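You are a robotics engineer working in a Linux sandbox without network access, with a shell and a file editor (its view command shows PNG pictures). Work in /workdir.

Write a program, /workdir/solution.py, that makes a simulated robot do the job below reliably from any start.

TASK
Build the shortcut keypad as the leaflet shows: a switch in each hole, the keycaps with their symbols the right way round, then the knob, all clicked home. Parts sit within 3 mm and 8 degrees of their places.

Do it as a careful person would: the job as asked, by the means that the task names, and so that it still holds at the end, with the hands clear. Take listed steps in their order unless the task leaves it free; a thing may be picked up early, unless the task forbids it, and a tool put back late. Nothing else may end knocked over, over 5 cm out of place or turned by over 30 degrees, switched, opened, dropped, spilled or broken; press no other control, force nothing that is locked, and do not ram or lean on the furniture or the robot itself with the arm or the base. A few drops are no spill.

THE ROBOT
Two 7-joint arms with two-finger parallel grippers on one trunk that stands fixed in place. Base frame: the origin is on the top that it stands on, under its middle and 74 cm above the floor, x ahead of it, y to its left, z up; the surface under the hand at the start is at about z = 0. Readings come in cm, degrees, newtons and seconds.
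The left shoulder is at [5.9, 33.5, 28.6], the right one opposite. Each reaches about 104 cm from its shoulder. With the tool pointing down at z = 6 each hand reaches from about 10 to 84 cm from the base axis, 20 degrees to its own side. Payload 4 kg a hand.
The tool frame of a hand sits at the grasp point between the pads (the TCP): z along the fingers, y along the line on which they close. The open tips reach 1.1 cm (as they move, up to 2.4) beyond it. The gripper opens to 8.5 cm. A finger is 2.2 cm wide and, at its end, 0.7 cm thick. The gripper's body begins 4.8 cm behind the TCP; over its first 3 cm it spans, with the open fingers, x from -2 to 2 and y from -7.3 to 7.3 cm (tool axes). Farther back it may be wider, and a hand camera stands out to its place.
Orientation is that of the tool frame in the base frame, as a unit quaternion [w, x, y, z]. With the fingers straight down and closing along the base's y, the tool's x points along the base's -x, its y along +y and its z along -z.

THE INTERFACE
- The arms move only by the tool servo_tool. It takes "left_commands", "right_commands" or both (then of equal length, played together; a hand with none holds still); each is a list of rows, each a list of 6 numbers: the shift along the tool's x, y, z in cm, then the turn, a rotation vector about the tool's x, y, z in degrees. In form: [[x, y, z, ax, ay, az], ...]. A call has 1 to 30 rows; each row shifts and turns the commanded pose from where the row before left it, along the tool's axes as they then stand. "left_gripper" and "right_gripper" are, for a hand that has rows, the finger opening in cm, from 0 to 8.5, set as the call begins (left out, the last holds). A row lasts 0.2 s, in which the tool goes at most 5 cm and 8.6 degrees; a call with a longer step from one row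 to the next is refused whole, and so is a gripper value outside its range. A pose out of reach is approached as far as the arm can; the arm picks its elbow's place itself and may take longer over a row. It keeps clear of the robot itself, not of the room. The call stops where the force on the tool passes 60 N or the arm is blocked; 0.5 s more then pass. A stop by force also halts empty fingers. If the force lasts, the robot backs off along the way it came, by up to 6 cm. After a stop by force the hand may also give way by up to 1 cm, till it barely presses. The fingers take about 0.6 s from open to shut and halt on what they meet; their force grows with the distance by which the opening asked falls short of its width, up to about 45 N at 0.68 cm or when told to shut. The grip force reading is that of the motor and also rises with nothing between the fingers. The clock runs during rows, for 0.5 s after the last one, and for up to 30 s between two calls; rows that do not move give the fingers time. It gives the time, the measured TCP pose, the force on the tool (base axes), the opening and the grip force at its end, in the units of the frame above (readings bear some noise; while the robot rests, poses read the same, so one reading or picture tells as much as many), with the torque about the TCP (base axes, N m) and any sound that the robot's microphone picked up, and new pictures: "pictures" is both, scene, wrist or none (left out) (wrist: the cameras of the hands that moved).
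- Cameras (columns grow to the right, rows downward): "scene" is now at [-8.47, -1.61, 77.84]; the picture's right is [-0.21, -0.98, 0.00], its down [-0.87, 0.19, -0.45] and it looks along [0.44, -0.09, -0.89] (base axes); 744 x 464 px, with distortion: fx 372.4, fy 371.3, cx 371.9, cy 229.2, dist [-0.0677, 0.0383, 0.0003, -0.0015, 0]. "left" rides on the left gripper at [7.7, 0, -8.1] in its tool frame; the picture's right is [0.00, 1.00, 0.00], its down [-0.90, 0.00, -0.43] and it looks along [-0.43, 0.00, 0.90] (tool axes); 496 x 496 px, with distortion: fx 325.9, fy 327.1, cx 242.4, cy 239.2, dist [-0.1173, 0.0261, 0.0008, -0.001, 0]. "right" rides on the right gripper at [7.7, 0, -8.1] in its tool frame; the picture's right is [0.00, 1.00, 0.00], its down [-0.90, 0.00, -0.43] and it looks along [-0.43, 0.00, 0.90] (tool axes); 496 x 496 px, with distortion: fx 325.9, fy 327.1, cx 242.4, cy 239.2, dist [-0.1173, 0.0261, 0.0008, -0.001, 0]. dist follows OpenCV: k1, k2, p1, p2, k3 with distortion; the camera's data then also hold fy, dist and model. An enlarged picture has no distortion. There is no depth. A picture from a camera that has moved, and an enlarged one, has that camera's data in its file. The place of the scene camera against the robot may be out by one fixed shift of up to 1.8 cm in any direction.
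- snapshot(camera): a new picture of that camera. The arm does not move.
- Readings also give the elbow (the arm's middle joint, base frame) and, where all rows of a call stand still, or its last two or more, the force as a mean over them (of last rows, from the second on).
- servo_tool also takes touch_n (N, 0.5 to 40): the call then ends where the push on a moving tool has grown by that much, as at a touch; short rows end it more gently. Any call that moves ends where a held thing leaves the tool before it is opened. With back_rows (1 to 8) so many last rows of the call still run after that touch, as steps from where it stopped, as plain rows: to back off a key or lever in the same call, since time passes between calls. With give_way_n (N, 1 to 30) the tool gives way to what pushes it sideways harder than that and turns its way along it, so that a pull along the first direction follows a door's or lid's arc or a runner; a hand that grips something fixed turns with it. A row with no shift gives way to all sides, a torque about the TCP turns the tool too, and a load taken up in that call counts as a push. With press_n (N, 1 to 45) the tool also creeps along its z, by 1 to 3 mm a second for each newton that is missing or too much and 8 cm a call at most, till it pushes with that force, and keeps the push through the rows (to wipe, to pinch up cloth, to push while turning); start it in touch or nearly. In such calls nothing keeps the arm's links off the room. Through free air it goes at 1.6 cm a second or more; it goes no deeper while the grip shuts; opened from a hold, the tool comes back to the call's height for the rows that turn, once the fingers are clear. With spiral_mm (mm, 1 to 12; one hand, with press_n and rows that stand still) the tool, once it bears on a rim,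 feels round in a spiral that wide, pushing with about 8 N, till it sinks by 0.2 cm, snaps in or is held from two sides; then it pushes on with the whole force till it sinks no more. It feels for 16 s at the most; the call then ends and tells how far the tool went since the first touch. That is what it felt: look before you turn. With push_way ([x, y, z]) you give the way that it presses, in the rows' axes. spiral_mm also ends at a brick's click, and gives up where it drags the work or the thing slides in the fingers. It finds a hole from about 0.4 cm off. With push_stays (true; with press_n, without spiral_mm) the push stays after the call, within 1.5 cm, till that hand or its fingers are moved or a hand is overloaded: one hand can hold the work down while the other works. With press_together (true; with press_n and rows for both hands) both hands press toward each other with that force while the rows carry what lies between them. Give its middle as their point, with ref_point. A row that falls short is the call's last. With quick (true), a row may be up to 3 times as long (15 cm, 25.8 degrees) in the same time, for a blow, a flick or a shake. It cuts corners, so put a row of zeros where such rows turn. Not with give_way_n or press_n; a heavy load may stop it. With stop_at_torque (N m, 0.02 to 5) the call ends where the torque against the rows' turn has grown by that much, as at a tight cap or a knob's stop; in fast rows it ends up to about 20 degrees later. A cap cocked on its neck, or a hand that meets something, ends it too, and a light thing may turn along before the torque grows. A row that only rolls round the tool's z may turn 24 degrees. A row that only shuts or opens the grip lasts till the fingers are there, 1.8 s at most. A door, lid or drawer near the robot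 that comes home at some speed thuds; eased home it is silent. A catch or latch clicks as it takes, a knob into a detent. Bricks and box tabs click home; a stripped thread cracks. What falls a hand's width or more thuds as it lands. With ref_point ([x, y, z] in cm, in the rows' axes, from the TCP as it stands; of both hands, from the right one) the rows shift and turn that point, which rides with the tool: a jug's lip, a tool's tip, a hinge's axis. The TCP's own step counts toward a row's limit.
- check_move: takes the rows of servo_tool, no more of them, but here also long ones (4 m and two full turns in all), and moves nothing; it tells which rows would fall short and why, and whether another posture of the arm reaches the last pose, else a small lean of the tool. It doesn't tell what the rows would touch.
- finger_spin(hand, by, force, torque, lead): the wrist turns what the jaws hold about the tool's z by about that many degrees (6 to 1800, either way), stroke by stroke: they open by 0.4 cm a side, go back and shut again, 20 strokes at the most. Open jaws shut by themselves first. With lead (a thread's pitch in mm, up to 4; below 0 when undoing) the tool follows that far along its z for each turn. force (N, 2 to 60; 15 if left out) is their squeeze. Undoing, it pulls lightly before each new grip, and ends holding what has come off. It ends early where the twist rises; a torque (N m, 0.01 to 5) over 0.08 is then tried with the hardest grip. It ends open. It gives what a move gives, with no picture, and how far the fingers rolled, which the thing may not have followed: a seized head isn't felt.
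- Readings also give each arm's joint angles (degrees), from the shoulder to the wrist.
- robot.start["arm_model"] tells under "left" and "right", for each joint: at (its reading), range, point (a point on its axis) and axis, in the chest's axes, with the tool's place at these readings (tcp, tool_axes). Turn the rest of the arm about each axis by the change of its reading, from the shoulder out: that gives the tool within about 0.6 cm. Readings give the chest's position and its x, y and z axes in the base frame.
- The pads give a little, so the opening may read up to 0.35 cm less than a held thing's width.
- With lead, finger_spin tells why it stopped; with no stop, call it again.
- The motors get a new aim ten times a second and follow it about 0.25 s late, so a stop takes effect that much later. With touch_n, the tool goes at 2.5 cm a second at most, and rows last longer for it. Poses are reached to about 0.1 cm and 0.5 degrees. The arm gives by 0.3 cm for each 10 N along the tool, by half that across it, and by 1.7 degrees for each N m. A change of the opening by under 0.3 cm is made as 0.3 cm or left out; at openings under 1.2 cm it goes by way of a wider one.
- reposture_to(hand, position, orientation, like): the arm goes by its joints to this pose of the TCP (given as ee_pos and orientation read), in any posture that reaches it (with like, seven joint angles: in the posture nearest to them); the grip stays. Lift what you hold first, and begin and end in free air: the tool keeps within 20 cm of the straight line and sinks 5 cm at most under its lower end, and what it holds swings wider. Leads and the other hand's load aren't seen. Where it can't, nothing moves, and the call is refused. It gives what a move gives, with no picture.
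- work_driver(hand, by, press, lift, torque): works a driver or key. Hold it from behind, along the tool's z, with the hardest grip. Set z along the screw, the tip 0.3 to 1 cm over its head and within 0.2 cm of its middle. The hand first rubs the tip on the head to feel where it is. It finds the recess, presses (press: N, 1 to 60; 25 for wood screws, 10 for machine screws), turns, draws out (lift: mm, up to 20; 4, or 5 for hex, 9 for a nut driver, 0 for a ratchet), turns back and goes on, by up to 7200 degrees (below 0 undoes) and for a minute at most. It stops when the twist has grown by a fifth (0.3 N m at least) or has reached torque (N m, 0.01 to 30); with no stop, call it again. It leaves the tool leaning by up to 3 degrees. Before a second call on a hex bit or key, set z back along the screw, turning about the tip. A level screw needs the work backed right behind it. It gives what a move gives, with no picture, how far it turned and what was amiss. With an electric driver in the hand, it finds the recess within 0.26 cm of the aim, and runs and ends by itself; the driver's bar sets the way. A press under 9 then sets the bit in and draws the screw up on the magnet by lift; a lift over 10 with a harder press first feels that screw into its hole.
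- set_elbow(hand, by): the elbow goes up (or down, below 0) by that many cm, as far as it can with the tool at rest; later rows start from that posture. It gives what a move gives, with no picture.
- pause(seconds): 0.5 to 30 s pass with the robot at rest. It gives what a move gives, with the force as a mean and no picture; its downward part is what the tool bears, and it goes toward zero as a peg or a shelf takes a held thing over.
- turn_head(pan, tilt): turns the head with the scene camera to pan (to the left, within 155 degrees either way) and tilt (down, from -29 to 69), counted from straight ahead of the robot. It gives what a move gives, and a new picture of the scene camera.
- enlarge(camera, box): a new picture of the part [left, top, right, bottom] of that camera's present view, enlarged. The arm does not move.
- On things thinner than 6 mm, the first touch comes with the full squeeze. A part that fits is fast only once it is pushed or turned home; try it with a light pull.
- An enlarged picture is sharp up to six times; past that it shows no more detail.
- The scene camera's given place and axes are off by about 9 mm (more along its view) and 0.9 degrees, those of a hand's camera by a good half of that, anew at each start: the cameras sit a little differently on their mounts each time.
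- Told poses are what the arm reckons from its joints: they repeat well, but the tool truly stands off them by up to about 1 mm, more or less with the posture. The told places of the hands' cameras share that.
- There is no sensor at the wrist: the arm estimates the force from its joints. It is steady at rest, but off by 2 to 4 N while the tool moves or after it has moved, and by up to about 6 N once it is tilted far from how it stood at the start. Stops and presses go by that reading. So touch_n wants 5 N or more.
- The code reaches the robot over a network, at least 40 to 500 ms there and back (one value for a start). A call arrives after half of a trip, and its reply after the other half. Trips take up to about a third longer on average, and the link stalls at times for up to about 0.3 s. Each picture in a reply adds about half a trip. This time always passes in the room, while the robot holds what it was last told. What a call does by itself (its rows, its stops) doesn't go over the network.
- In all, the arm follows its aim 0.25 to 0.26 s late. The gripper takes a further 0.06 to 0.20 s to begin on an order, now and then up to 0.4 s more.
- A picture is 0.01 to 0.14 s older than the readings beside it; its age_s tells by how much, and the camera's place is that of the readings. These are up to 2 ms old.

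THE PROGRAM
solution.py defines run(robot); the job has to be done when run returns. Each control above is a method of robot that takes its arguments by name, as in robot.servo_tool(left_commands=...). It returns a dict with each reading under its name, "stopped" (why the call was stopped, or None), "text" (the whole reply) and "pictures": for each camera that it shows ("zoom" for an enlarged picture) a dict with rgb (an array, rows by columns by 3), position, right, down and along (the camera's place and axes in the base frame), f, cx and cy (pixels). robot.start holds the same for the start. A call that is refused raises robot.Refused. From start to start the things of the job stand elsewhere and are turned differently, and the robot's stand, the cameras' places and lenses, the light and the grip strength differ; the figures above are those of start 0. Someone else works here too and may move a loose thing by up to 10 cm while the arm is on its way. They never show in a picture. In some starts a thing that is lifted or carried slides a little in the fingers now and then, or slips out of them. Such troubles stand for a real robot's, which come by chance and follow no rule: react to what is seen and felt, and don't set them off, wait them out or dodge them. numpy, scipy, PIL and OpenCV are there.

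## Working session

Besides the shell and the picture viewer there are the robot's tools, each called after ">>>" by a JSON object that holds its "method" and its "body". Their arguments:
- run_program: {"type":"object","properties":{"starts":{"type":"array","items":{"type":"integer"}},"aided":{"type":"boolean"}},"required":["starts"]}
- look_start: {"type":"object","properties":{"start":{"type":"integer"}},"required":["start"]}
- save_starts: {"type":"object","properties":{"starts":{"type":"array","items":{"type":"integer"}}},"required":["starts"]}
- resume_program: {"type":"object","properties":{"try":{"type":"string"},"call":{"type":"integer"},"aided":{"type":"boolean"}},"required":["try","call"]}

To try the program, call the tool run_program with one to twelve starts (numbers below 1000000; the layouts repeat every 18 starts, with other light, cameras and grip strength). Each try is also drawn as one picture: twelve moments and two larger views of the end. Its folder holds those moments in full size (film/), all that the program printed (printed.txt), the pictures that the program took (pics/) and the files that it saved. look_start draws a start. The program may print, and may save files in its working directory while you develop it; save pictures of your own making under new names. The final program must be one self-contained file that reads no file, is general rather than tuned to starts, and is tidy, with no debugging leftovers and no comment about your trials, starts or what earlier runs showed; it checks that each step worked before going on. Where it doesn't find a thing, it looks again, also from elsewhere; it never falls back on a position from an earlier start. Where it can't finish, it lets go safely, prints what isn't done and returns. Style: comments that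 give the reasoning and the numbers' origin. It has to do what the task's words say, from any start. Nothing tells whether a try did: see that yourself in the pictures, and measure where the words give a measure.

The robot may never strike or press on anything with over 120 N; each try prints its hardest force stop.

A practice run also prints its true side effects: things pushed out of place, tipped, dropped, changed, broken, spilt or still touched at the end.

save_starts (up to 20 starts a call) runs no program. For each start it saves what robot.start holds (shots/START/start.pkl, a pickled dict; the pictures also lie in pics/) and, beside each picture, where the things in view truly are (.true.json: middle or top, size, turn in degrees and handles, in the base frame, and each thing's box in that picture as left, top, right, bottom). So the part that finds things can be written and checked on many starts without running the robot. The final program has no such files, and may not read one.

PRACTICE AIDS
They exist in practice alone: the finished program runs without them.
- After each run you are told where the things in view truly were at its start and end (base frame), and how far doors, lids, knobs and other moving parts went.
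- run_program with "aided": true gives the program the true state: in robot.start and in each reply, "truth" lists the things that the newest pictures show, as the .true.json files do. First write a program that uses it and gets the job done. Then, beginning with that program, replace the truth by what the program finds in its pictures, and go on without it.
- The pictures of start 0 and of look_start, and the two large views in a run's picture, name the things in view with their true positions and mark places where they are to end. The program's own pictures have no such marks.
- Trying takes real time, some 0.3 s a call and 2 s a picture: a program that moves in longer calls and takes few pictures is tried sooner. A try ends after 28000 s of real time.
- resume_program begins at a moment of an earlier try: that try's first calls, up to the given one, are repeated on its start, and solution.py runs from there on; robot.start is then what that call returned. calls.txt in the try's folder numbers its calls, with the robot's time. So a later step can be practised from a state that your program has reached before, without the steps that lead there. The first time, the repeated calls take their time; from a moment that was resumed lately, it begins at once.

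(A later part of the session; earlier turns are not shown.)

```bash
cd /workdir && cat src/40_arm.py src/50_job.py
```

```text
# ------------------------------------------------------------------------------------- arms

class Trouble(Exception):
    """A move or a check did not go as planned."""


class Stuck(Exception):
    """The job cannot go on."""


STILL = [0.0] * 6
# Lengths from the arm model: shoulder to elbow, elbow to wrist, wrist to TCP.
UPPER_ARM, FOREARM, HAND = 42.0, 31.4, 31.0


def tool_pose(position, yaw, tilt=0.0):
    """Fingers down; a tilt swings them toward the side of the camera."""
    return frame(position, yaw, 180 + tilt)


def glide(start, goal, step, bend):
    """Poses from one station to another, at most step cm and bend degrees apart.

    A station is the six numbers of nudge(). Its yaw is not wrapped, so it tells which way round
    the wrist has to turn.
    """
    change = goal - start
    count = int(max(np.linalg.norm(change[:3]) / step, np.linalg.norm(change[3:]) / bend)) + 1
    return [nudge(start + change * share) for share in np.linspace(0, 1, count + 1)]


def rows_along(poses):
    return [np.r_[apply(inverse(one), other[:3, 3]), turn_between(one, other)].tolist()
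            for one, other in zip(poses, poses[1:])]


class Arm:
    """One arm with its hand and camera. Its heights count from the bench once it has felt it."""

    def __init__(self, robot, name):
        self.robot, self.name = robot, name
        self.readings = dict(robot.start)
        model = robot.start["arm_model"][name]
        self.shoulder = np.add(model["point"][1], robot.start["chest position"])
        self.last_joint_sense = np.sign(np.dot(model["axis"][6], -np.array(model["tool_axes"][2])))
        self.camera = Camera(robot, name)
        self.asked = self.gap   # the opening that the fingers were last told
        self.clicked = False    # whether a click has been heard since this was last reset
        # The camera rides on the hand, so its first picture shows where a held part will be.
        self.guide = View(robot.start["pictures"][name], self.camera)
        self.held_in_guide = apply(self.pose, (0, 0, 2))

    def reading(self, name):
        return self.readings[f"{self.name}_{name}"]

    @property
    def pose(self):
        pose = raised(frame(self.reading("ee_pos")), -self.camera.zero)
        pose[:3, :3] = Rotation.from_quat(np.roll(self.reading("orientation"), -1)).as_matrix()
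        return pose

    @property
    def gap(self):
        return self.reading("finger_gap")

    @property
    def holding(self):
        return self.gap > self.asked + 0.15

    @property
    def fingers(self):
        return finger_shape(self.gap), self.pose

    def view(self):
        return self.camera.view([self.fingers])

    def close_up(self, blockers):
        """An enlarged view of the fingertips and what is between them."""
        return self.camera.close_up(self.guide, self.held_in_guide, 2.6, blockers)

    def bearing(self, pose):
        x, y, _ = apply(pose, (0, 0, -HAND)) - self.shoulder
        return float(np.degrees(np.arctan2(y, x)))

    def station(self, pose, yaw_near=None):
        """With the elbow up, the last joint is mid-range when the camera is on the side away
        from the shoulder; the yaw is counted within half a turn of that."""
        if yaw_near is None:
            yaw_near = self.bearing(pose) + 180
        middle = np.array([yaw_near, 180, 0])
        return np.r_[pose[:3, 3], middle + wrap(angles_of(pose) - middle)]

    def here(self):
        pose, last_joint = self.pose, self.reading("joint angles")[6]
        return self.station(pose, self.bearing(pose) + 180 + self.last_joint_sense * last_joint)

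    def elbow_for(self, pose):
        """The highest place of the elbow for that pose of the tool."""
        span = apply(pose, (0, 0, -HAND)) - self.shoulder
        length, along = np.linalg.norm(span), unit(span)
        foot = min((UPPER_ARM ** 2 - FOREARM ** 2 + length ** 2) / (2 * length), UPPER_ARM)
        upward = unit(np.array([0, 0, 1]) - along * along[2])
        return self.shoulder + foot * along + np.sqrt(UPPER_ARM ** 2 - foot ** 2) * upward

    def strain(self, pose):
        """A cost that grows toward the ends of the arm's reach and of the last joint's range."""
        span = np.linalg.norm(apply(pose, (0, 0, -HAND)) - self.shoulder)
        wound = abs(wrap(yaw_of(pose) - self.bearing(pose) - 180))
        if not 25.5 < span < UPPER_ARM + FOREARM - 0.8 or wound > 172:
            return np.inf
        return 15 * max(span - 67, 30 - span, 0) + 4 * max(wound - 135, 0)

    def can_follow(self, way):
        """Asks the robot whether the tool gets from here through all these stations."""
        poses = [self.pose]
        for start, goal in zip([self.here(), *way], way):
            poses += glide(start, goal, 40, 90)[1:]
        try:
            text = self.robot.check_move(**{self.name + "_commands": rows_along(poses)})["text"]
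        except self.robot.Refused:
            note("check refused", len(poses))  #dbg
            return False
        if "fall short" in text: note("   check", self.name, np.round(way).astype(int)[:, :5].tolist(), text[28:150].replace("\n", " "))  #dbg
        return "fall short" not in text

    def servo(self, rows, gap=None, **options):
        options[self.name + "_commands"] = rows
        if gap is not None:
            self.asked = options[self.name + "_gripper"] = float(gap)
        reply = self.robot.servo_tool(**options)
        self.readings.update(reply)
        self.clicked |= any(sound in str(reply.get("heard")) for sound in ("snap", "click"))
        if reply.get("heard"): note("   heard", reply.get("heard"))  #dbg
        if reply["stopped"] and "touch_n" not in options: note("   STOP", reply["stopped"], self.pose)  #dbg
        if "left the tool" in str(reply["stopped"]):
            raise Trouble(f"the part has slipped out of the {self.name} hand")
        return reply

    def move(self, goal, gap=None):
        """Goes straight to a station through free air; rows are kept under 5 cm and 8.6 degrees."""
        for _ in range(4):
            rows = rows_along(glide(self.here(), goal, 4.5, 8))
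            stopped = self.servo(rows[:29] + [STILL], gap)["stopped"]
            if stopped:
                raise Trouble(f"the {self.name} arm was stopped: {stopped}")
            miss = self.here() - goal
            if np.linalg.norm(miss[:3]) < 0.4 and np.abs(miss[3:]).max() < 2:
                return
            if len(rows) < 30: note("   move missed by", miss.round(2), self.reading("force"))  #dbg
            if np.linalg.norm(self.reading("force")) > 15:
                break
        raise Trouble(f"the {self.name} arm does not reach its goal")

    def move_near(self, pose, gap=None):
        self.move(self.station(pose, self.here()[3]), gap)

    def follow(self, way, gap=None):
        for station in way:
            self.move(station, gap)
            # Turning the wrist lets the elbow sink, toward the bench and into other postures.
            sunk = self.elbow_for(self.pose)[2] - self.reading("elbow")[2]
            if sunk > 4:
                self.readings.update(self.robot.set_elbow(hand=self.name, by=float(sunk - 1)))
                note("   elbow", round(float(sunk), 1), round(float(self.elbow_for(self.pose)[2] - self.reading("elbow")[2]), 1), (self.here() - station).round(2))  #dbg

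    def settle(self, pose, within):
        """Mends a small error sideways. The joints stick and then overshoot by about 0.05 cm,
        so each move takes only a little over half of it."""
        for _ in range(5):
            miss = (self.pose - pose)[:2, 3]
            note("   settle", (self.pose - pose)[:3, 3].round(2), turn_between(pose, self.pose).round(1), level=2)  #dbg
            if np.linalg.norm(miss) < within:
                return
            self.shift((*(-0.55 * miss), 0))

    def shift(self, by):
        self.servo([[*(np.asarray(by) @ self.pose[:3, :3]).tolist(), 0.0, 0.0, 0.0], STILL])

    def sink(self, force, briskly=0.0, slowly=0.0):
        """Goes straight down, so many cm briskly and then slowly, till the push has grown by the
        force; gives whether it has. A stop takes 0.25 s, which adds 20 N at 0.45 cm a row and
        4 N at 0.1 cm."""
        rows = []
        for depth, step in ((briskly, 0.45), (slowly, 0.1)):
            count = int(np.ceil(depth / step))
            rows += [[*(-depth / count * self.pose[2, :3]).tolist(), 0.0, 0.0, 0.0]
                     for _ in range(count)]
        for done in range(0, len(rows), 30):
            stopped = self.servo(rows[done:done + 30], touch_n=force)["stopped"]
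            note("   sink", force, round(float(self.pose[2, 3]), 2), self.reading("force"), str(stopped)[:70], level=2)  #dbg
            if stopped:
                return True
        return False

    def feel_round(self):
        """Slides the held part over a rim in a spiral, till it drops in."""
        self.servo([STILL] * 3, press_n=8, spiral_mm=4, push_way=(-self.pose[2, :3]).tolist())

    def set_gap(self, gap):
        if self.servo([STILL] * 3, gap)["stopped"]:
            raise Trouble(f"the {self.name} fingers were stopped")

    def squeeze(self, width):
        """Grips with about 20 N. Told to go only a little past the part's width, the fingers slow
        down before they meet it and cannot shoot it away."""
        self.set_gap(width - 0.33)


# ------------------------------------------------------------------------------ the workplace

# The leaflet's stand, upright in the frame of the sheet's lower edge.
STAND = [Solid(WHITE, (rectangle(-21.5, 21.5, -0.5, 20), -0.3),
               (rectangle(-21.5, 21.5, 14.8, 20), 26.3))]
UNKNOWN_THING = [prism(BLACK, disc(1.2, 12), 0, 1.7)]
KEYPAD_BLOCK = [PLATE[0], prism(BLACK, oblong(6.3, 2.7), 0, 2.0)]
OVERHEAD = 33.0     # TCP height at which the fingertips pass 4 cm over the stand
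CARRY = 4.4         # a carried part clears the keys by 0.8 cm, and has no far way to fall
WINDINGS = (0, 70, -70, 130, -130)
LOOSELY = (1, 1, 1, 5, 1, 1)    # the doubt about a pose seen by a camera that is not calibrated


@functools.lru_cache(maxsize=None)
def hand_points(gap):
    return np.vstack([edge_points(finger_shape(gap), 0.5, ends=True)[0],
                      edge_points(WRIST_SHAPE, 2.5, ends=True)[0]])


def room_between(points, bodies):
    return min((solid.distance(apply(inverse(pose), points)).min()
                for shape, pose in bodies for solid in shape), default=np.inf)


class Workplace:
    """What is known about the bench, how it is found out, and how the arms get about."""

    def __init__(self, robot):
        self.robot = robot
        self.scene = Camera(robot, "scene")
        self.arms = [Arm(robot, "left"), Arm(robot, "right")]
        self.working = None     # the one arm that is not parked
        self.keypad = None
        self.stand = None
        self.margin = 5.0       # kept from the stand; the scene camera starts out up to 4 cm off
        self.loose = []         # the things that lie about
        self.clutter = []       # those that were no parts when nothing had been touched yet
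        self.spots = []         # points of the bench that are known to be flat
        self.fitted = []        # the steps that are done

    # Getting about

    def headroom(self, arm, poses, gap):
        """The least distance of hand and forearm from the stand, less the margin."""
        points = []
        for pose in poses:
            forearm = np.linspace(apply(pose, (0, 0, -HAND)), arm.elbow_for(pose), 8)
            points += [apply(pose, hand_points(gap)), forearm - (0, 0, 5)]
        return room_between(np.vstack(points), [(STAND, self.stand)]) - self.margin

    def routes(self, arm, start, goal, gap):
        """Ways between two stations that keep off the stand, the plainest first."""
        def via(place, height):
            at = [np.r_[place, height, station[3], 180, 0] for station in (start, goal)]
            return [[(at[0] + at[1]) / 2, goal], [*at, goal]]

        low = max(min(start[2], goal[2]), CARRY + 2.6)
        over = [np.r_[end[:2], max(OVERHEAD, end[2]), end[3:]] for end in (start, goal)]
        in_the_open = (32, 0)
        least = min(0, self.headroom(arm, [nudge(start)], gap))
        for way in ([goal], *via(self.keypad[:2, 3], low), *via(in_the_open, low), [*over, goal],
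                    *via(in_the_open, OVERHEAD)):
            poses = [pose for leg in zip([start, *way], way) for pose in glide(*leg, 3, 15)[1:]]
            if self.headroom(arm, poses, gap) >= least:
                yield way

    def engage(self, arm):
        if self.working is not arm:
            self.park()

    def way_to(self, arm, pose, gap, then=()):
        """A way to the pose that the arm can follow and go on from, or None."""
        if arm.strain(pose) == np.inf:
            return None
        self.engage(arm)
        for way in itertools.islice(self.routes(arm, arm.here(), arm.station(pose), gap), 4):
            if arm.can_follow([*way, *then]):
                return way
        return None

    def travel(self, arm, pose, gap=None):
        """Takes the arm to the pose, with the other one parked; False if there is no way."""
        way = self.way_to(arm, pose, round(arm.gap, 1) if gap is None else gap)
        note("  travel", arm.name, pose, None if way is None else len(way), arm.reading("joint angles"), level=2)  #dbg
        if way is not None:
            self.working = arm
            arm.follow(way, gap)
        return way is not None

    def hover(self, arm, point, wound, gap):
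        """Goes there, fingers down, with the last joint about so far from mid-range."""
        yaw = arm.bearing(tool_pose(point, 0)) + 180 + wound
        return self.travel(arm, tool_pose(point, yaw), gap)

    def hover_anyhow(self, arm, point, gap):
        return any(self.hover(arm, point, wound, gap) for wound in WINDINGS)

    def parking_pose(self, arm):
        """Ahead of the shoulder and higher than the stand, where the arm hides nothing."""
        return tool_pose((45, np.sign(arm.shoulder[1]) * 43, 38), 180)

    def park(self):
        arm = self.working
        if arm is not None:
            if not self.travel(arm, self.parking_pose(arm), 3.0):
                raise Trouble(f"the {arm.name} arm finds no way back")
            self.working = None

    # Getting to know the cameras

    def prepare(self):
        for arm in self.arms:
            # The hands may start next to the stand, so they first go straight up.
            arm.move_near(raised(arm.pose, 38 - arm.pose[2, 3]))
            arm.follow([arm.station(self.parking_pose(arm))])
        if not any(self.get_bearings() for _ in range(4)):
            raise Stuck("the cameras get no good view of the keypad")
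        self.survey(next(self.scene_views()))
        self.clutter = [thing for thing in self.loose if thing.kind is None]
        # The kit is laid out on one mat, so what lies between its parts is that mat.
        kit = [part.middle[:2] for part in self.loose if part.kind]
        hull = cv2.convexHull(np.float32([*kit, *apply(self.keypad, np.c_[square(8), np.zeros(4)])[:, :2]]))
        self.spots = [spot for spot in plane_grid(frame(self.keypad[:3, 3]), 30, 30, 3)[..., :2].reshape(-1, 2)
                      if cv2.pointPolygonTest(hull, spot.tolist(), False) > 0]

    def get_bearings(self):
        """Calibrates all three cameras on the keypad; False if that was moved meanwhile, or if
        the views were poor."""
        self.park()
        for view in self.scene_views():
            first = self.keypad = find_keypad(view, (42, 0, PLATE_HEIGHT), 36, [])
            self.stand, self.margin = None if first is None else find_leaflet(view, first), 5.0
            if self.stand is not None:
                break
        else:
            raise Stuck("the keypad and its leaflet are not to be seen")
        head = dict(zip(("pan", "tilt"), self.head))

        def unmoved():
            self.park()
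            view = View(self.robot.turn_head(**head)["pictures"]["scene"], self.scene)
            again = find_keypad(view, first[:3, 3], 3, [])
            note("unmoved?", first, again)  #dbg
            same = (again is not None and apart(again, first) < 0.5
                    and abs(wrap(yaw_of(again) - yaw_of(first), 180)) < 2)
            return view if same else None

        if not any(self.glimpse(arm) for arm in self.arms) or not unmoved():
            return False
        # The scene camera's error is common to the keypad and the stand.
        self.stand, self.margin = shifted(self.stand, (self.keypad - first)[:3, 3]), 2.0
        able = [arm for arm in self.arms if self.glimpse(arm) and self.calibrate_hand(arm)]
        view = unmoved()
        if able and view:
            self.arms = able
            self.calibrate_scene(view, first)
        return bool(able and view)

    def scene_views(self):
        """The bench from the head's usual direction and, if asked for more, from two others."""
        for pan in (0, -25, 25):
            self.head = pan, 58
            yield View(self.robot.turn_head(pan=pan, tilt=58)["pictures"]["scene"], self.scene)

    def glimpse(self, arm):
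        """Finds the keypad with a hand's camera that need not be calibrated yet."""
        if not self.hover_anyhow(arm, raised(self.keypad, 17)[:3, 3], 0.0):
            return False
        seen = find_keypad(arm.view(), self.keypad[:3, 3], 14, [], LOOSELY)
        if seen is not None:
            self.keypad = frame((*seen[:2, 3], PLATE_HEIGHT), yaw_of(seen))
        return seen is not None

    def calibrate_hand(self, arm):
        """Feels the plate's height, then looks at it from all round; False if out of reach."""
        seen = self.keypad
        if not self.hover_anyhow(arm, raised(seen, 5.5)[:3, 3], 0.0):
            return False
        if not arm.sink(6, briskly=2.2, slowly=2.0) or abs(arm.pose[2, 3] - fingertip(0) - PLATE_HEIGHT) > 0.5:
            arm.move_near(raised(arm.pose, 3.5))
            return False
        arm.camera.zero += arm.pose[2, 3] - fingertip(0) - PLATE_HEIGHT
        arm.move_near(raised(arm.pose, 3.5))
        sightings = []
        # The last joint's angle, and where the plate is in the tool frame: near and far, left and
        # right, and on the camera's side of the fingers. The last two are spares.
        for wound, *place in ((0, 2, 0, 6), (80, 2, 0, 6), (40, 4, 5, 15), (-40, 1, -5, 15),
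                              (-80, 2, 0, 6), (-130, 2, 0, 9), (130, 2, 0, 9)):
            yaw = arm.bearing(tool_pose(seen[:3, 3], 0)) + 180 + wound
            lookout = tool_pose(seen[:3, 3], yaw) @ inverse(frame(place))
            if len(sightings) < 5 and self.travel(arm, lookout, 0.0):
                view = arm.view()
                pose = find_keypad(view, seen[:3, 3], 2, [], LOOSELY)
                if pose is not None and apart(pose, seen) < 2.5:
                    sightings.append((view, pose))
        if len(sightings) < 3:
            return False
        self.keypad, support = calibrate(arm.camera, sightings, seen, (2, 2, 5))
        note("keypad", self.keypad)  #dbg
        return support > 0.7

    def calibrate_scene(self, view, rough):
        """Sets the scene camera by the keypad as the hands know it, then finds the stand anew."""
        close = self.scene.close_up(view, rough[:3, 3], 9)
        pose = fit_keypad(close, rough, [], (1, 1, 2, 3, 1, 1), (12, 6, 3, 1.5))[0]
        calibrate(self.scene, [(close, pose)], self.keypad, (0.02, 0.02, 0.1))
        stand = find_leaflet(View(view.picture, self.scene), self.keypad)
        if stand is not None:
            self.stand, self.margin = stand, 1.2

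    # Looking

    def big_things(self):
        return [(STAND, self.stand), (keypad_shape(self.fitted), self.keypad)]

    def take_stock(self, view, around, half, tipped=None):
        """Replaces what was known within half cm of a point by what the view shows there."""
        view.blockers += self.big_things()
        found = find_parts(view, around, half, tipped, self.clutter)
        self.loose = found + [
            old for old in self.loose
            if all(np.linalg.norm(old.middle - new.middle) > 1.6 for new in found)
            and not (np.abs(old.middle - around)[:2].max() < half - 0.5 and in_sight(view, old.middle))]
        return found

    def survey(self, view, tipped=None):
        """Goes through the bench round the keypad in tiles that are enlarged about 3.5 times."""
        for x, y in itertools.product((13, 42, 71), (-31, 0, 31)):
            middle = np.array([x, y, 0.8])
            self.take_stock(self.scene.close_up(view, middle, 16.5), middle, 16, tipped)
        note("survey", [(p.kind.name[:3], p.middle[:2].round().astype(int).tolist(), round(p.score, 2), round(tilt_of(p.pose))) for p in self.loose if p.kind])  #dbg

    def refit_keypad(self, arm):
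        """Measures the keypad with the hand's camera; gives the view, or None if it is gone."""
        view, closely = arm.view(), (0.3, 0.3, 0.1, 2, 0, 0)
        level = frame((*self.keypad[:2, 3], PLATE_HEIGHT), yaw_of(self.keypad))
        pose, support = fit_keypad(view, level, self.fitted, closely)
        note("  keypad fit", pose, round(support, 2), round(likeness(view, keypad_shape(self.fitted), pose), 2))  #dbg
        if support < 0.7:
            pose = find_keypad(view, level[:3, 3], 12, self.fitted, yaw=yaw_of(level))
            if pose is None:
                return None
            pose, support = fit_keypad(view, pose, self.fitted, closely)
            note("  keypad found", pose, round(support, 2))  #dbg
        if support < 0.7:
            return None
        self.keypad = pose
        return view

    def keypad_views(self):
        """Views of the keypad, each with its arm: from where the hand is, then from all round."""
        arm = self.working
        if arm is not None and apart(arm.pose, self.keypad) < 9:
            view = self.refit_keypad(arm)
            if view is not None:
                yield arm, view
        for turn in (90, 270, 0, 180):
            lookout = self.keypad @ tool_pose((0, 0, 0), turn) @ frame((-3.5, 0, -12))
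            arms = sorted(self.arms, key=lambda arm: arm is not self.working)
            arm = next((arm for arm in arms if self.travel(arm, lookout, 3.0)), None)
            view = arm and self.refit_keypad(arm)
            if view is not None:
                yield arm, view
            elif arm is not None:
                self.seek_keypad()

    def seek_keypad(self):
        """After the keypad has been moved: finds it with the scene camera."""
        self.park()
        for view in self.scene_views():
            view.blockers = [(STAND, self.stand)]
            pose = find_keypad(view, self.keypad[:3, 3], 20, self.fitted, yaw=yaw_of(self.keypad))
            if pose is not None:
                self.keypad = pose
                return
        raise Trouble("the keypad is not to be seen")

    def search(self, kind):
        """Looks for a kind of part: with the head from three sides, then with a hand from above."""
        def found():
            return any(part.kind is kind for part in self.loose)

        self.park()
        for view in self.scene_views():
            self.survey(view, kind)
            if found():
                return True
        places = plane_grid(frame((*self.keypad[:2, 3], 18)), 36, 36, 18).reshape(-1, 3)
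        for place in sorted(places, key=lambda place: np.linalg.norm(place - self.keypad[:3, 3])):
            arms = sorted(self.arms, key=lambda arm: np.linalg.norm(place - arm.shoulder))
            with contextlib.suppress(Trouble):
                arm = next((arm for arm in arms if self.hover(arm, place, 0, 6.0)), None)
                if arm is not None:
                    self.take_stock(arm.view(), apply(arm.pose, (6, 0, 0)), 14, kind)
            if found():
                return True
        return False
```

```bash
cd /workdir && cat src/60_build.py src/90_run.py
```

```text
# --------------------------------------------------------------------------------- building

# A part that has entered rests on its catch, 0.15 cm short of home; one that bears on a rim
# is at least 0.35 cm short.
ENTERED = 0.26


@dataclass(eq=False)
class Plan:
    """One carry: home to the keypad, or to a free spot from where the part can be gripped better."""
    arm: Arm
    part: Part
    grip: np.ndarray        # the tool's pose as it grips
    release: np.ndarray     # and as it lets go
    cost: float
    home: bool = False
    pinch: float = 0.0      # the width of a part that is taken as it lies, not by its flat sides

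    @property
    def opening(self):
        return round(self.pinch + 0.6, 1) if self.pinch else self.part.kind.width + 1.0

    @property
    def lookout(self):
        """From 6 cm behind the grip, the part is in the middle of the picture and clear of the tips."""
        tipped = tilt_of(self.part.pose) > 10
        grip = grip_pose(self.part, yaw_of(self.grip), 0) if tipped else self.grip
        return raised(self.grip, 6) if self.pinch else grip @ frame((0, 0, -6))


def grip_pose(part, yaw, tilt):
    """With a tilt, the tips' low corner goes down to the part's foot, 0.5 cm short of its middle."""
    height = part.kind.grip if tilt == 0 else 0.12 + 1.1 * abs(np.sin(np.radians(tilt)))
    tips = frame((*part.middle[:2], lowest(part.kind.shape, part.pose) + height), yaw)
    return tips @ tool_pose((-np.clip(tilt / 36, -0.55, 0.55), 0, 0), 0, tilt) @ frame((0, 0, -fingertip(0)))


def grips(part, tilts):
    """Grips with the pads flat on two sides, each with the tool's tilt for setting the part down.

    A part that has tipped over is swung back by up to 90 degrees. At a tilt of -40 the camera
    is still 1.5 cm over the bench.
    """
    yaw, lean = yaw_of(part.pose), tilt_of(part.pose)
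    if lean > 10:
        other = min(lean, 90) - 40
        return [(grip_pose(part, yaw, other), -40), (grip_pose(part, yaw + 180, -40), other)]
    turns = range(0, 360, 90 if part.kind.symmetry <= 4 else 30)
    return [(grip_pose(part, yaw + turn, tilt), tilt) for turn in turns for tilt in tilts]


def set_down_pose(kind, held, spot, yaw, tilt):
    """The tool's pose, at that yaw and tilt, with which the held part rests on the spot."""
    tool = tool_pose((0, 0, 0), yaw, tilt)
    middle = apply(tool @ held, (0, 0, kind.height / 2))
    return shifted(tool, (*(spot - middle[:2]), -lowest(kind.shape, tool @ held)))


class Builder(Workplace):
    """Takes the parts to the keypad one by one."""

    def __init__(self, robot):
        super().__init__(robot)
        self.carried = None     # the kind of part in the working hand, and its pose in the tool frame
        self.astray = False     # whether a part has left the bench and may be on the keypad

    # Planning

    def awkwardness(self, arm, pose, part):
        """A cost for having the open hand at that pose; infinite if it would touch something."""
        gap = part.kind.width + 1.0
        cost = arm.strain(pose) + arm.strain(raised(pose, 6)) / 2
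        if cost == np.inf:
            return cost
        headroom = self.headroom(arm, [pose, raised(pose, 6)], gap)
        points = apply(pose, hand_points(gap))
        points = points[points[:, 2] < 4.5]
        near = [other for other in self.loose if other is not part and apart(other.pose, pose) < 14]
        room = room_between(points, [(KEYPAD_BLOCK, self.keypad)]
                            + [(other.kind.shape, other.pose) for other in near if other.kind])
        # An unknown thing may be no more than a mark on the mat.
        doubt = room_between(points, [(UNKNOWN_THING, other.pose) for other in near if not other.kind])
        if headroom < 0 or room < -0.1:
            return np.inf
        return cost + 40 * max(3 - headroom, 0) + 400 * max(0.5 - room, 0) + 150 * (doubt < 0)

    def plans_home(self, arm, part, place):
        """Between the keys there is room only for fingers that close across the rows."""
        kind = part.kind
        for grip, _ in grips(part, [0]) if tilt_of(part.pose) < 10 else []:
            cost = self.awkwardness(arm, grip, part)
            for turn in (0, 180) if cost < np.inf else ():
                tips = (*place, kind.seat + kind.grip + fingertip(0))
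                release = self.keypad @ tool_pose(tips, turn)
                askew = wrap(yaw_of(part.pose) - yaw_of(grip) + turn, 360 / kind.symmetry)
                if abs(askew) < 1 and self.headroom(arm, [release], kind.width + 1.0) > 0:
                    swing = abs(arm.station(release)[3] - arm.station(grip)[3])
                    yield Plan(arm, part, grip, release, cost + arm.strain(release) + swing / 2, home=True)

    def plans_aside(self, arm, part, place):
        """For a part that lies too far, too near, hemmed in or tipped over."""
        spots = self.free_spots(part) + [part.middle[:2]]
        onward = {}
        for grip, tilt in grips(part, (0, 12, -12, 24, -24, 36, -36)):
            cost = self.awkwardness(arm, grip, part) + 4 * abs(tilt)
            if cost == np.inf:
                continue
            for (index, spot), turn in itertools.product(enumerate(spots), range(0, 360, 90)):
                held = inverse(grip) @ part.pose
                release = set_down_pose(part.kind, held, spot, yaw_of(self.keypad) + turn, tilt)
                after = Part(part.kind, release @ held, part.score)
                key = index, round(yaw_of(after.pose) - yaw_of(self.keypad)) % (360 // part.kind.symmetry)
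                if key not in onward:
                    onward[key] = self.cost_from(after, part, place)
                swing = abs(arm.station(release)[3] - arm.station(grip)[3])
                yield Plan(arm, part, grip, release,
                           cost + onward[key] + self.awkwardness(arm, release, part) + swing / 2)

    def cost_from(self, after, part, place):
        """What it would cost to take the part home once it lay like that."""
        if tilt_of(after.pose) > 25:
            return 0.0
        upright = Part(part.kind, frame((*after.middle[:2], 0), yaw_of(after.pose)), part.score)
        known, self.loose = self.loose, [other for other in self.loose if other is not part]
        costs = [plan.cost for arm in self.arms for plan in self.plans_home(arm, upright, place)]
        self.loose = known
        return min(costs, default=np.inf)

    def plans_to_pinch(self, arm, part, _):
        """For a part that lies on or against something: fingers down, as deep as there is room."""
        outline = apply(part.pose, edge_points(part.kind.shape, 0.3, ends=True)[0])
        around = [(keypad_shape(self.fitted), self.keypad)] + [
            (other.kind.shape, other.pose) for other in self.loose
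            if other.kind and 1 < apart(other.pose, part.pose) < 8]
        heights = np.arange(max(part.middle[2] - 0.6, 0.15), outline[:, 2].max() - 0.4, 0.15)
        spots = self.free_spots(part)[:3]
        for yaw, aside in itertools.product(range(0, 180, 15), (0, -0.6, 0.6)):
            across = apply(inverse(frame(part.middle, yaw)), outline)[:, 1]
            width = across.max() - across.min()
            tips = frame((*part.middle[:2], fingertip(0)), yaw) @ tool_pose(
                (aside, (across.max() + across.min()) / 2, 0), 0)
            points = np.vstack([hand_points(round(width + change, 1)) for change in (0.6, -0.3)])
            points = apply(tips, points[points[:, 2] > -1.5])
            height = next((height for height in heights
                           if room_between(points + (0, 0, height), around) > 0.06), None)
            if height is None:
                continue
            # The narrowest way is the one with the pads flat on the part.
            poor = 300 * width + 400 * max(height - part.middle[2] + 0.3, 0) + 100 * abs(aside)
            for flip, spot, turn in itertools.product((0, 180), spots, (0, 90, -90)):
                grip = raised(tips, height) @ frame(yaw=flip)
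                release = set_down_pose(part.kind, inverse(grip) @ part.pose, spot, yaw_of(grip) + turn, 0)
                if self.headroom(arm, [grip], 3.0) > 0:
                    cost = poor + arm.strain(grip) + self.awkwardness(arm, release, part) + abs(turn)
                    yield Plan(arm, part, grip, release, cost, pinch=width)

    def free_spots(self, part=None):
        """Up to six places near the keypad, and apart from each other, with room for the hand."""
        taken = [other.middle[:2] for other in self.loose if other is not part]
        spots = []
        for spot in sorted(self.spots, key=lambda spot: np.linalg.norm(spot - self.keypad[:2, 3])):
            if (all(np.linalg.norm(spot - other) > 4.5 for other in taken + spots)
                    and room_between([(*spot, 0.5)], [(KEYPAD_BLOCK, self.keypad)]) > 4.5
                    and room_between([(*spot, 0.5)], [(STAND, self.stand)]) > 8):
                spots.append(spot)
        return spots[:6]

    def choose(self, arms, parts, place, planners=None):
        """The cheapest plan that the robot can follow from where it stands, or None."""
        def cost(plan):
            way = plan.arm.station(plan.lookout) - plan.arm.here()
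            return (plan.cost + np.linalg.norm(way[:3]) + abs(way[3]) / 4
                    + 100 * (plan.arm is not self.working) + 1000 * max(SURE - plan.part.score, 0))

        for planner in planners or (self.plans_home, self.plans_aside, self.plans_to_pinch):
            plans = [plan for arm in arms for part in parts for plan in planner(arm, part, place)]
            for plan in sorted((plan for plan in plans if plan.cost < np.inf), key=cost)[:16]:
                arm, gap = plan.arm, plan.opening
                lifted, over = (arm.station(raised(pose, CARRY)) for pose in (plan.grip, plan.release))
                carry = next(self.routes(arm, lifted, over, gap), None)
                if carry is not None and self.way_to(arm, plan.lookout, gap, [
                        lifted, arm.station(plan.grip), lifted, *carry, arm.station(plan.release)]):
                    note("plan", arm.name, plan.part.kind.name, plan.part.pose, "grip", plan.grip, "to", plan.release, "home" if plan.home else "pinch %.2f" % plan.pinch if plan.pinch else "aside", round(plan.cost))  #dbg
                    return plan
        return None

    # Carrying

    def approach(self, kind, place):
        """Chooses a part, looks at it from close by, and plans again by what is seen there."""
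        if all(part.kind is not kind for part in self.loose) and not self.search(kind):
            self.astray, self.clutter = True, []
            raise Trouble(f"the {kind.name} is not to be found")
        plan = self.choose(self.arms, [part for part in self.loose if part.kind is kind], place)
        if plan is None:
            self.loose = [part for part in self.loose if part.kind is not kind]
            raise Trouble(f"there is no way to grip the {kind.name} and take it home")
        arm, expected = plan.arm, plan.part
        self.go(arm, plan.lookout, plan.opening)
        self.loose.remove(expected)
        for tipped in (None, kind) if tilt_of(expected.pose) < 10 else (kind,):
            found = self.take_stock(arm.view(), expected.middle, 11, tipped)
            parts = [part for part in found if part.kind is kind and apart(part.pose, expected.pose) < 2.5]
            if parts and parts[0].score > SURE:
                break
        note("  seen", [(p.kind.name[:3], p.middle[:2].round(1).tolist(), round(p.score, 2)) for p in found if p.kind], [p.dbg for p in parts])  #dbg
        if not parts:
            self.clutter.append(expected)
        plan = self.choose([arm], parts, place)
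        if plan is None:
            raise Trouble(f"the {kind.name} does not lie as expected")
        return plan

    def go(self, arm, pose, gap=None):
        if not self.travel(arm, pose, gap):
            raise Trouble(f"the {arm.name} arm finds no way")

    def pick(self, plan):
        arm, part = plan.arm, plan.part
        self.go(arm, raised(plan.grip, CARRY), plan.opening)
        arm.settle(plan.grip, 0.15)
        self.astray |= bool(plan.pinch)
        held = inverse(self.pinch(plan) if plan.pinch else self.grip(plan)) @ part.pose
        note("  gripped", arm.pose, arm.gap, arm.reading("grip_force"), arm.reading("force"))  #dbg
        if not arm.holding:
            raise Trouble(f"the fingers did not get the {part.kind.name}")
        self.carried, self.astray = (part.kind, held), True
        self.loose = [other for other in self.loose if other is not part]
        arm.move_near(raised(arm.pose, CARRY))

    @staticmethod
    def grip(plan):
        """Feels the bench beside the part, to grip at the right height to 0.05 cm. Gives the
        tool's pose with its height counted from there."""
        arm, kind = plan.arm, plan.part.kind
        clearance = lowest(finger_shape(plan.opening), plan.grip)
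        expected = plan.grip[2, 3] - clearance
        arm.sink(7, briskly=arm.pose[2, 3] - expected - 0.6, slowly=1.2)
        bench = arm.pose[2, 3]
        note("  bench", round(float(bench - expected), 2))  #dbg
        if bench - expected > 0.3:
            raise Trouble("the fingers met something on the way down")
        arm.shift((0, 0, clearance))
        if abs(bench + clearance - arm.pose[2, 3]) > 0.06:
            arm.shift((0, 0, 0.55 * (bench + clearance - arm.pose[2, 3])))
        arm.squeeze(kind.width)
        if arm.gap > kind.width + 0.25:
            raise Trouble(f"the {kind.name} is askew between the fingers")
        return raised(arm.pose, expected - bench)

    @staticmethod
    def pinch(plan):
        """The part may turn to a narrower side, so the fingers close by stages. Gives the tool's pose."""
        arm = plan.arm
        arm.sink(7, briskly=arm.pose[2, 3] - plan.grip[2, 3] - 2.0)
        arm.settle(plan.grip, 0.08)
        if arm.sink(6, slowly=arm.pose[2, 3] - plan.grip[2, 3]):
            arm.shift((0, 0, 0.1))
        for width in np.arange(plan.pinch, 1.0, -0.3):
            arm.squeeze(width)
            if arm.gap > arm.asked + 0.22:
                break
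        return arm.pose

    def measure_held(self, arm):
        """Where the part truly is in the fingers; it may have slid since it was gripped."""
        kind, held = self.carried
        if not arm.holding:
            raise Trouble(f"the {kind.name} has slipped out")
        view = arm.close_up([arm.fingers])

        def fitted_from(pitch):
            # The pads keep the part in their middle, but it can swing and slide between them.
            swung = frame((0, 0, 2), pitch=pitch) @ frame((0, -held[1, 3], -2)) @ held
            pose = slide_onto_edges(view, kind.shape, arm.pose @ swung, 0.6)
            # What is left of the camera's error, up to 0.16 cm, is common to part and fingers.
            aside = (inverse(arm.pose) @ pose)[1, 3]
            view.blockers = [(finger_shape(arm.gap), arm.pose @ frame((0, aside, 0)))]
            return fit_edges(view, kind.shape, pose, (0.3, 0.3, 0.3, 5, 10, 5), (8, 5, 2.5))

        pose, support = fitted_from(0)
        note("  held", (inverse(arm.pose) @ pose)[:3, 3].round(3), angles_of(frame(pitch=180) @ inverse(arm.pose) @ pose).round(1), "moved", (inverse(arm.pose) @ pose - held)[:3, 3].round(2), round(support, 2), arm.gap)  #dbg
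        if support < 0.7:
            pose, support = max(map(fitted_from, range(-30, 31, 10)), key=lambda fit: fit[1])
            note("  held, wide", (inverse(arm.pose) @ pose)[:3, 3].round(3), angles_of(frame(pitch=180) @ inverse(arm.pose) @ pose).round(1), round(support, 2))  #dbg
        if support < 0.6:
            raise Trouble(f"the {kind.name} is not to be made out in the fingers")
        self.carried = kind, inverse(arm.pose) @ pose
        return self.carried[1]

    def set_down(self, arm, release):
        """Lowers the part till it or a fingertip touches the bench, and lets go."""
        kind, held = self.carried
        self.go(arm, raised(release, CARRY))
        arm.sink(7, briskly=CARRY - 1.0, slowly=1.6)
        left_there = arm.holding
        middle = apply(arm.pose @ held, (0, 0, kind.height / 2))
        self.let_go(arm)
        self.astray = not left_there
        # It may topple as the fingers open, so it is looked at from straight above.
        self.travel(arm, tool_pose((*middle[:2], 9), yaw_of(arm.pose)))
        self.take_stock(arm.view(), middle, 6, kind)

    def put_aside(self, arm):
        kind, held = self.carried
        arm.move_near(raised(arm.pose, max(CARRY + 2.6 - arm.pose[2, 3], 0)))
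        spots = sorted(self.free_spots(), key=lambda spot: np.linalg.norm(spot - arm.pose[:2, 3]))
        for spot, turn in itertools.product(spots, (0, 90, -90, 180)):
            release = set_down_pose(kind, held, spot, yaw_of(arm.pose) + turn, angles_of(arm.pose)[1] - 180)
            if (self.awkwardness(arm, release, Part(kind, None, 0)) < np.inf
                    and self.way_to(arm, raised(release, CARRY), 3.0, [arm.station(release)])):
                return self.set_down(arm, release)
        raise Stuck(f"there is no place to put the {kind.name} down")

    def let_go(self, arm, rise=6.0):
        """Opens by only 0.3 cm a side, as a key may be next to the fingers, and goes up."""
        arm.set_gap(min(max(arm.gap, 1.4) + 0.65, 8.5))
        self.carried = None
        arm.move_near(raised(arm.pose, rise))

    # Joining

    def line_up(self, arm, place):
        """Measures part and keypad from one posture; gives the tool's pose with the part home."""
        for _ in range(3):
            kind, held = self.carried[0], self.measure_held(arm)
            if self.refit_keypad(arm) is None:
                raise Trouble("the keypad is not where it was")
            on_keypad = inverse(self.keypad) @ arm.pose @ held
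            # The fingers close across the rows, and the part is squared up with the keypad.
            yaw = yaw_of(on_keypad) - wrap(yaw_of(inverse(self.keypad) @ arm.pose), 180)
            yaw -= wrap(yaw, 360 / kind.symmetry)
            home = self.keypad @ frame((*place, kind.seat), yaw) @ inverse(held)
            tips = (inverse(held) @ frame((0, 0, fingertip(0))))[:3, 3]
            if (not kind.grip_range[0] < tips[2] < kind.grip_range[1] or tilt_of(home) < 173
                    or np.abs(tips[:2]).max() > 0.6
                    or abs(wrap(yaw_of(inverse(self.keypad) @ home), 180)) > 10):
                raise Trouble(f"the {kind.name} sits badly in the fingers")
            if apart(home, arm.pose) < 1.5 and abs(turn_between(home, arm.pose)[2]) < 15:
                return home
            self.go(arm, raised(home, CARRY - PLATE_HEIGHT - kind.seat))
        raise Trouble("the keypad does not stay in its place")

    def insert(self, arm, place):
        """Lowers the part into its hole or onto its post as far as the catch, and lets go."""
        kind = self.carried[0]
        lead_in = kind.meets - kind.seat
        arm.clicked = False
        for _ in range(3):
            home = self.line_up(arm, place)

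            def proud():
                return arm.pose[2, 3] - home[2, 3]

            arm.move_near(raised(home, proud()))
            if arm.sink(10, briskly=proud() - lead_in - 0.25):
                raise Trouble(f"something is in the way of the {kind.name}")
            arm.settle(home, 0.04)
            note("  hover", (arm.pose - home)[:3, 3].round(2), turn_between(home, arm.pose).round(1))  #dbg
            arm.sink(7, slowly=lead_in + 0.8)
            note("  touch", (arm.pose - home)[:3, 3].round(2), turn_between(home, arm.pose).round(1), arm.reading("force"))  #dbg
            if proud() > ENTERED and not arm.clicked:
                arm.feel_round()
                note("  felt", (arm.pose - home)[:3, 3].round(2), arm.clicked, arm.gap)  #dbg
            if proud() < ENTERED or arm.clicked:
                return self.let_go(arm, 3.2)
            arm.move_near(raised(arm.pose, 1.2))
        raise Trouble(f"the {kind.name} does not go in")

    def press(self, arm, kind, place):
        """Pushes the part past its catch with the shut fingertips; the grip alone would slip."""
        top = self.keypad @ frame((*place, kind.seat + kind.height + fingertip(0)))
        top = tool_pose(top[:3, 3], yaw_of(arm.pose))
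        arm.move_near(raised(top, arm.pose[2, 3] - top[2, 3]), gap=0.0)
        arm.set_gap(0.0)
        if arm.sink(10, briskly=arm.pose[2, 3] - top[2, 3] - 0.6):
            raise Trouble(f"the {kind.name} stands too high")
        for force in (22, 32, 40):      # push fits of this size take 13 to 30 N
            if not arm.clicked:
                arm.sink(force, slowly=2.4)
                note("  pressed", force, arm.clicked, (arm.pose - top)[:3, 3].round(2), arm.reading("force"), arm.gap)  #dbg
        proud = arm.pose[2, 3] - top[2, 3]
        arm.move_near(raised(arm.pose, 3))
        return arm.clicked or proud < ENTERED

    def sits(self, part, place):
        """Whether the part is upright at that place of the keypad, the right way round."""
        pose = inverse(self.keypad) @ part.pose
        return (np.linalg.norm(pose[:2, 3] - place) < 0.25 and pose[2, 3] < part.kind.seat + 0.45
                and tilt_of(pose) < 8 and abs(wrap(yaw_of(pose), 360 / part.kind.symmetry)) < 8)

    def shows_in_place(self, view, kind, place):
        view = copy.copy(view)
        view.blockers = view.blockers + [(keypad_shape(self.fitted), self.keypad)]
        part = refine(view, Part(kind, self.keypad @ frame((*place, kind.seat + 0.1)), 1.0), UPRIGHT)
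        note("  home?", kind.name, ((inverse(self.keypad) @ part.pose)[:3, 3] - (*place, kind.seat)).round(2), round(yaw_of(inverse(self.keypad) @ part.pose), 1), part.dbg)  #dbg
        return part.score > 0.7 and self.sits(part, place)

    def finish(self, kind, place):
        """Looks for the part on the keypad. At its place it is pressed home, which does the
        step; from anywhere else it is taken off."""
        pressed = False
        for arm, view in self.keypad_views():
            in_place = not pressed and self.shows_in_place(view, kind, place)
            stray = None if in_place else find_stray(view, kind, self.keypad, self.fitted)
            if in_place or (stray and not pressed and self.sits(stray, place)):
                if self.press(arm, kind, place):
                    return True
                pressed = True
            elif stray:
                note("STRAY", stray.pose, round(stray.score, 2))  #dbg
                self.loose = [other for other in self.loose if np.linalg.norm(other.middle - stray.middle) > 1.5]
                plan = self.choose(self.arms, [stray], place, [self.plans_to_pinch])
                if plan is not None:
                    self.pick(plan)
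                    self.set_down(plan.arm, plan.release)
                    return False
        self.astray = False
        return False

    def fit(self, kind, place):
        """One go at a step; gives whether it is done."""
        if not self.astray:
            plan = self.approach(kind, place)
            self.pick(plan)
            if plan.home:
                self.go(plan.arm, raised(plan.release, CARRY - PLATE_HEIGHT - kind.seat))
                self.insert(plan.arm, place)
            else:
                self.set_down(plan.arm, plan.release)
        return self.astray and self.finish(kind, place)

    def recover(self, kind):
        """Empties the working hand, and looks at what lies under it."""
        arm = self.working
        if arm is None:
            return
        if self.carried is not None and arm.holding:
            return self.put_aside(arm)
        self.let_go(arm)
        self.take_stock(arm.view(), arm.pose[:3, 3], 12, kind)

    def do_step(self, kind, place):
        last = None
        for _ in range(12):
            try:
                if last is not None:
                    self.recover(kind)
                    last = None
                if self.fit(kind, place):
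                    self.fitted.append((kind, place))
                    self.astray = False
                    return
            except Trouble as trouble:
                note("TROUBLE", repr(trouble))  #dbg
                last = trouble
        raise Stuck(f"the {kind.name} could not be fitted")

    def build(self):
        self.prepare()
        for kind, place in STEPS:
            note("=== step", len(self.fitted), kind.name)  #dbg
            self.do_step(kind, place)


def run(robot):
    builder = Builder(robot)
    try:
        builder.build()
        builder.park()
    except (Trouble, Stuck) as trouble:
        print(trouble, len(builder.fitted))
```

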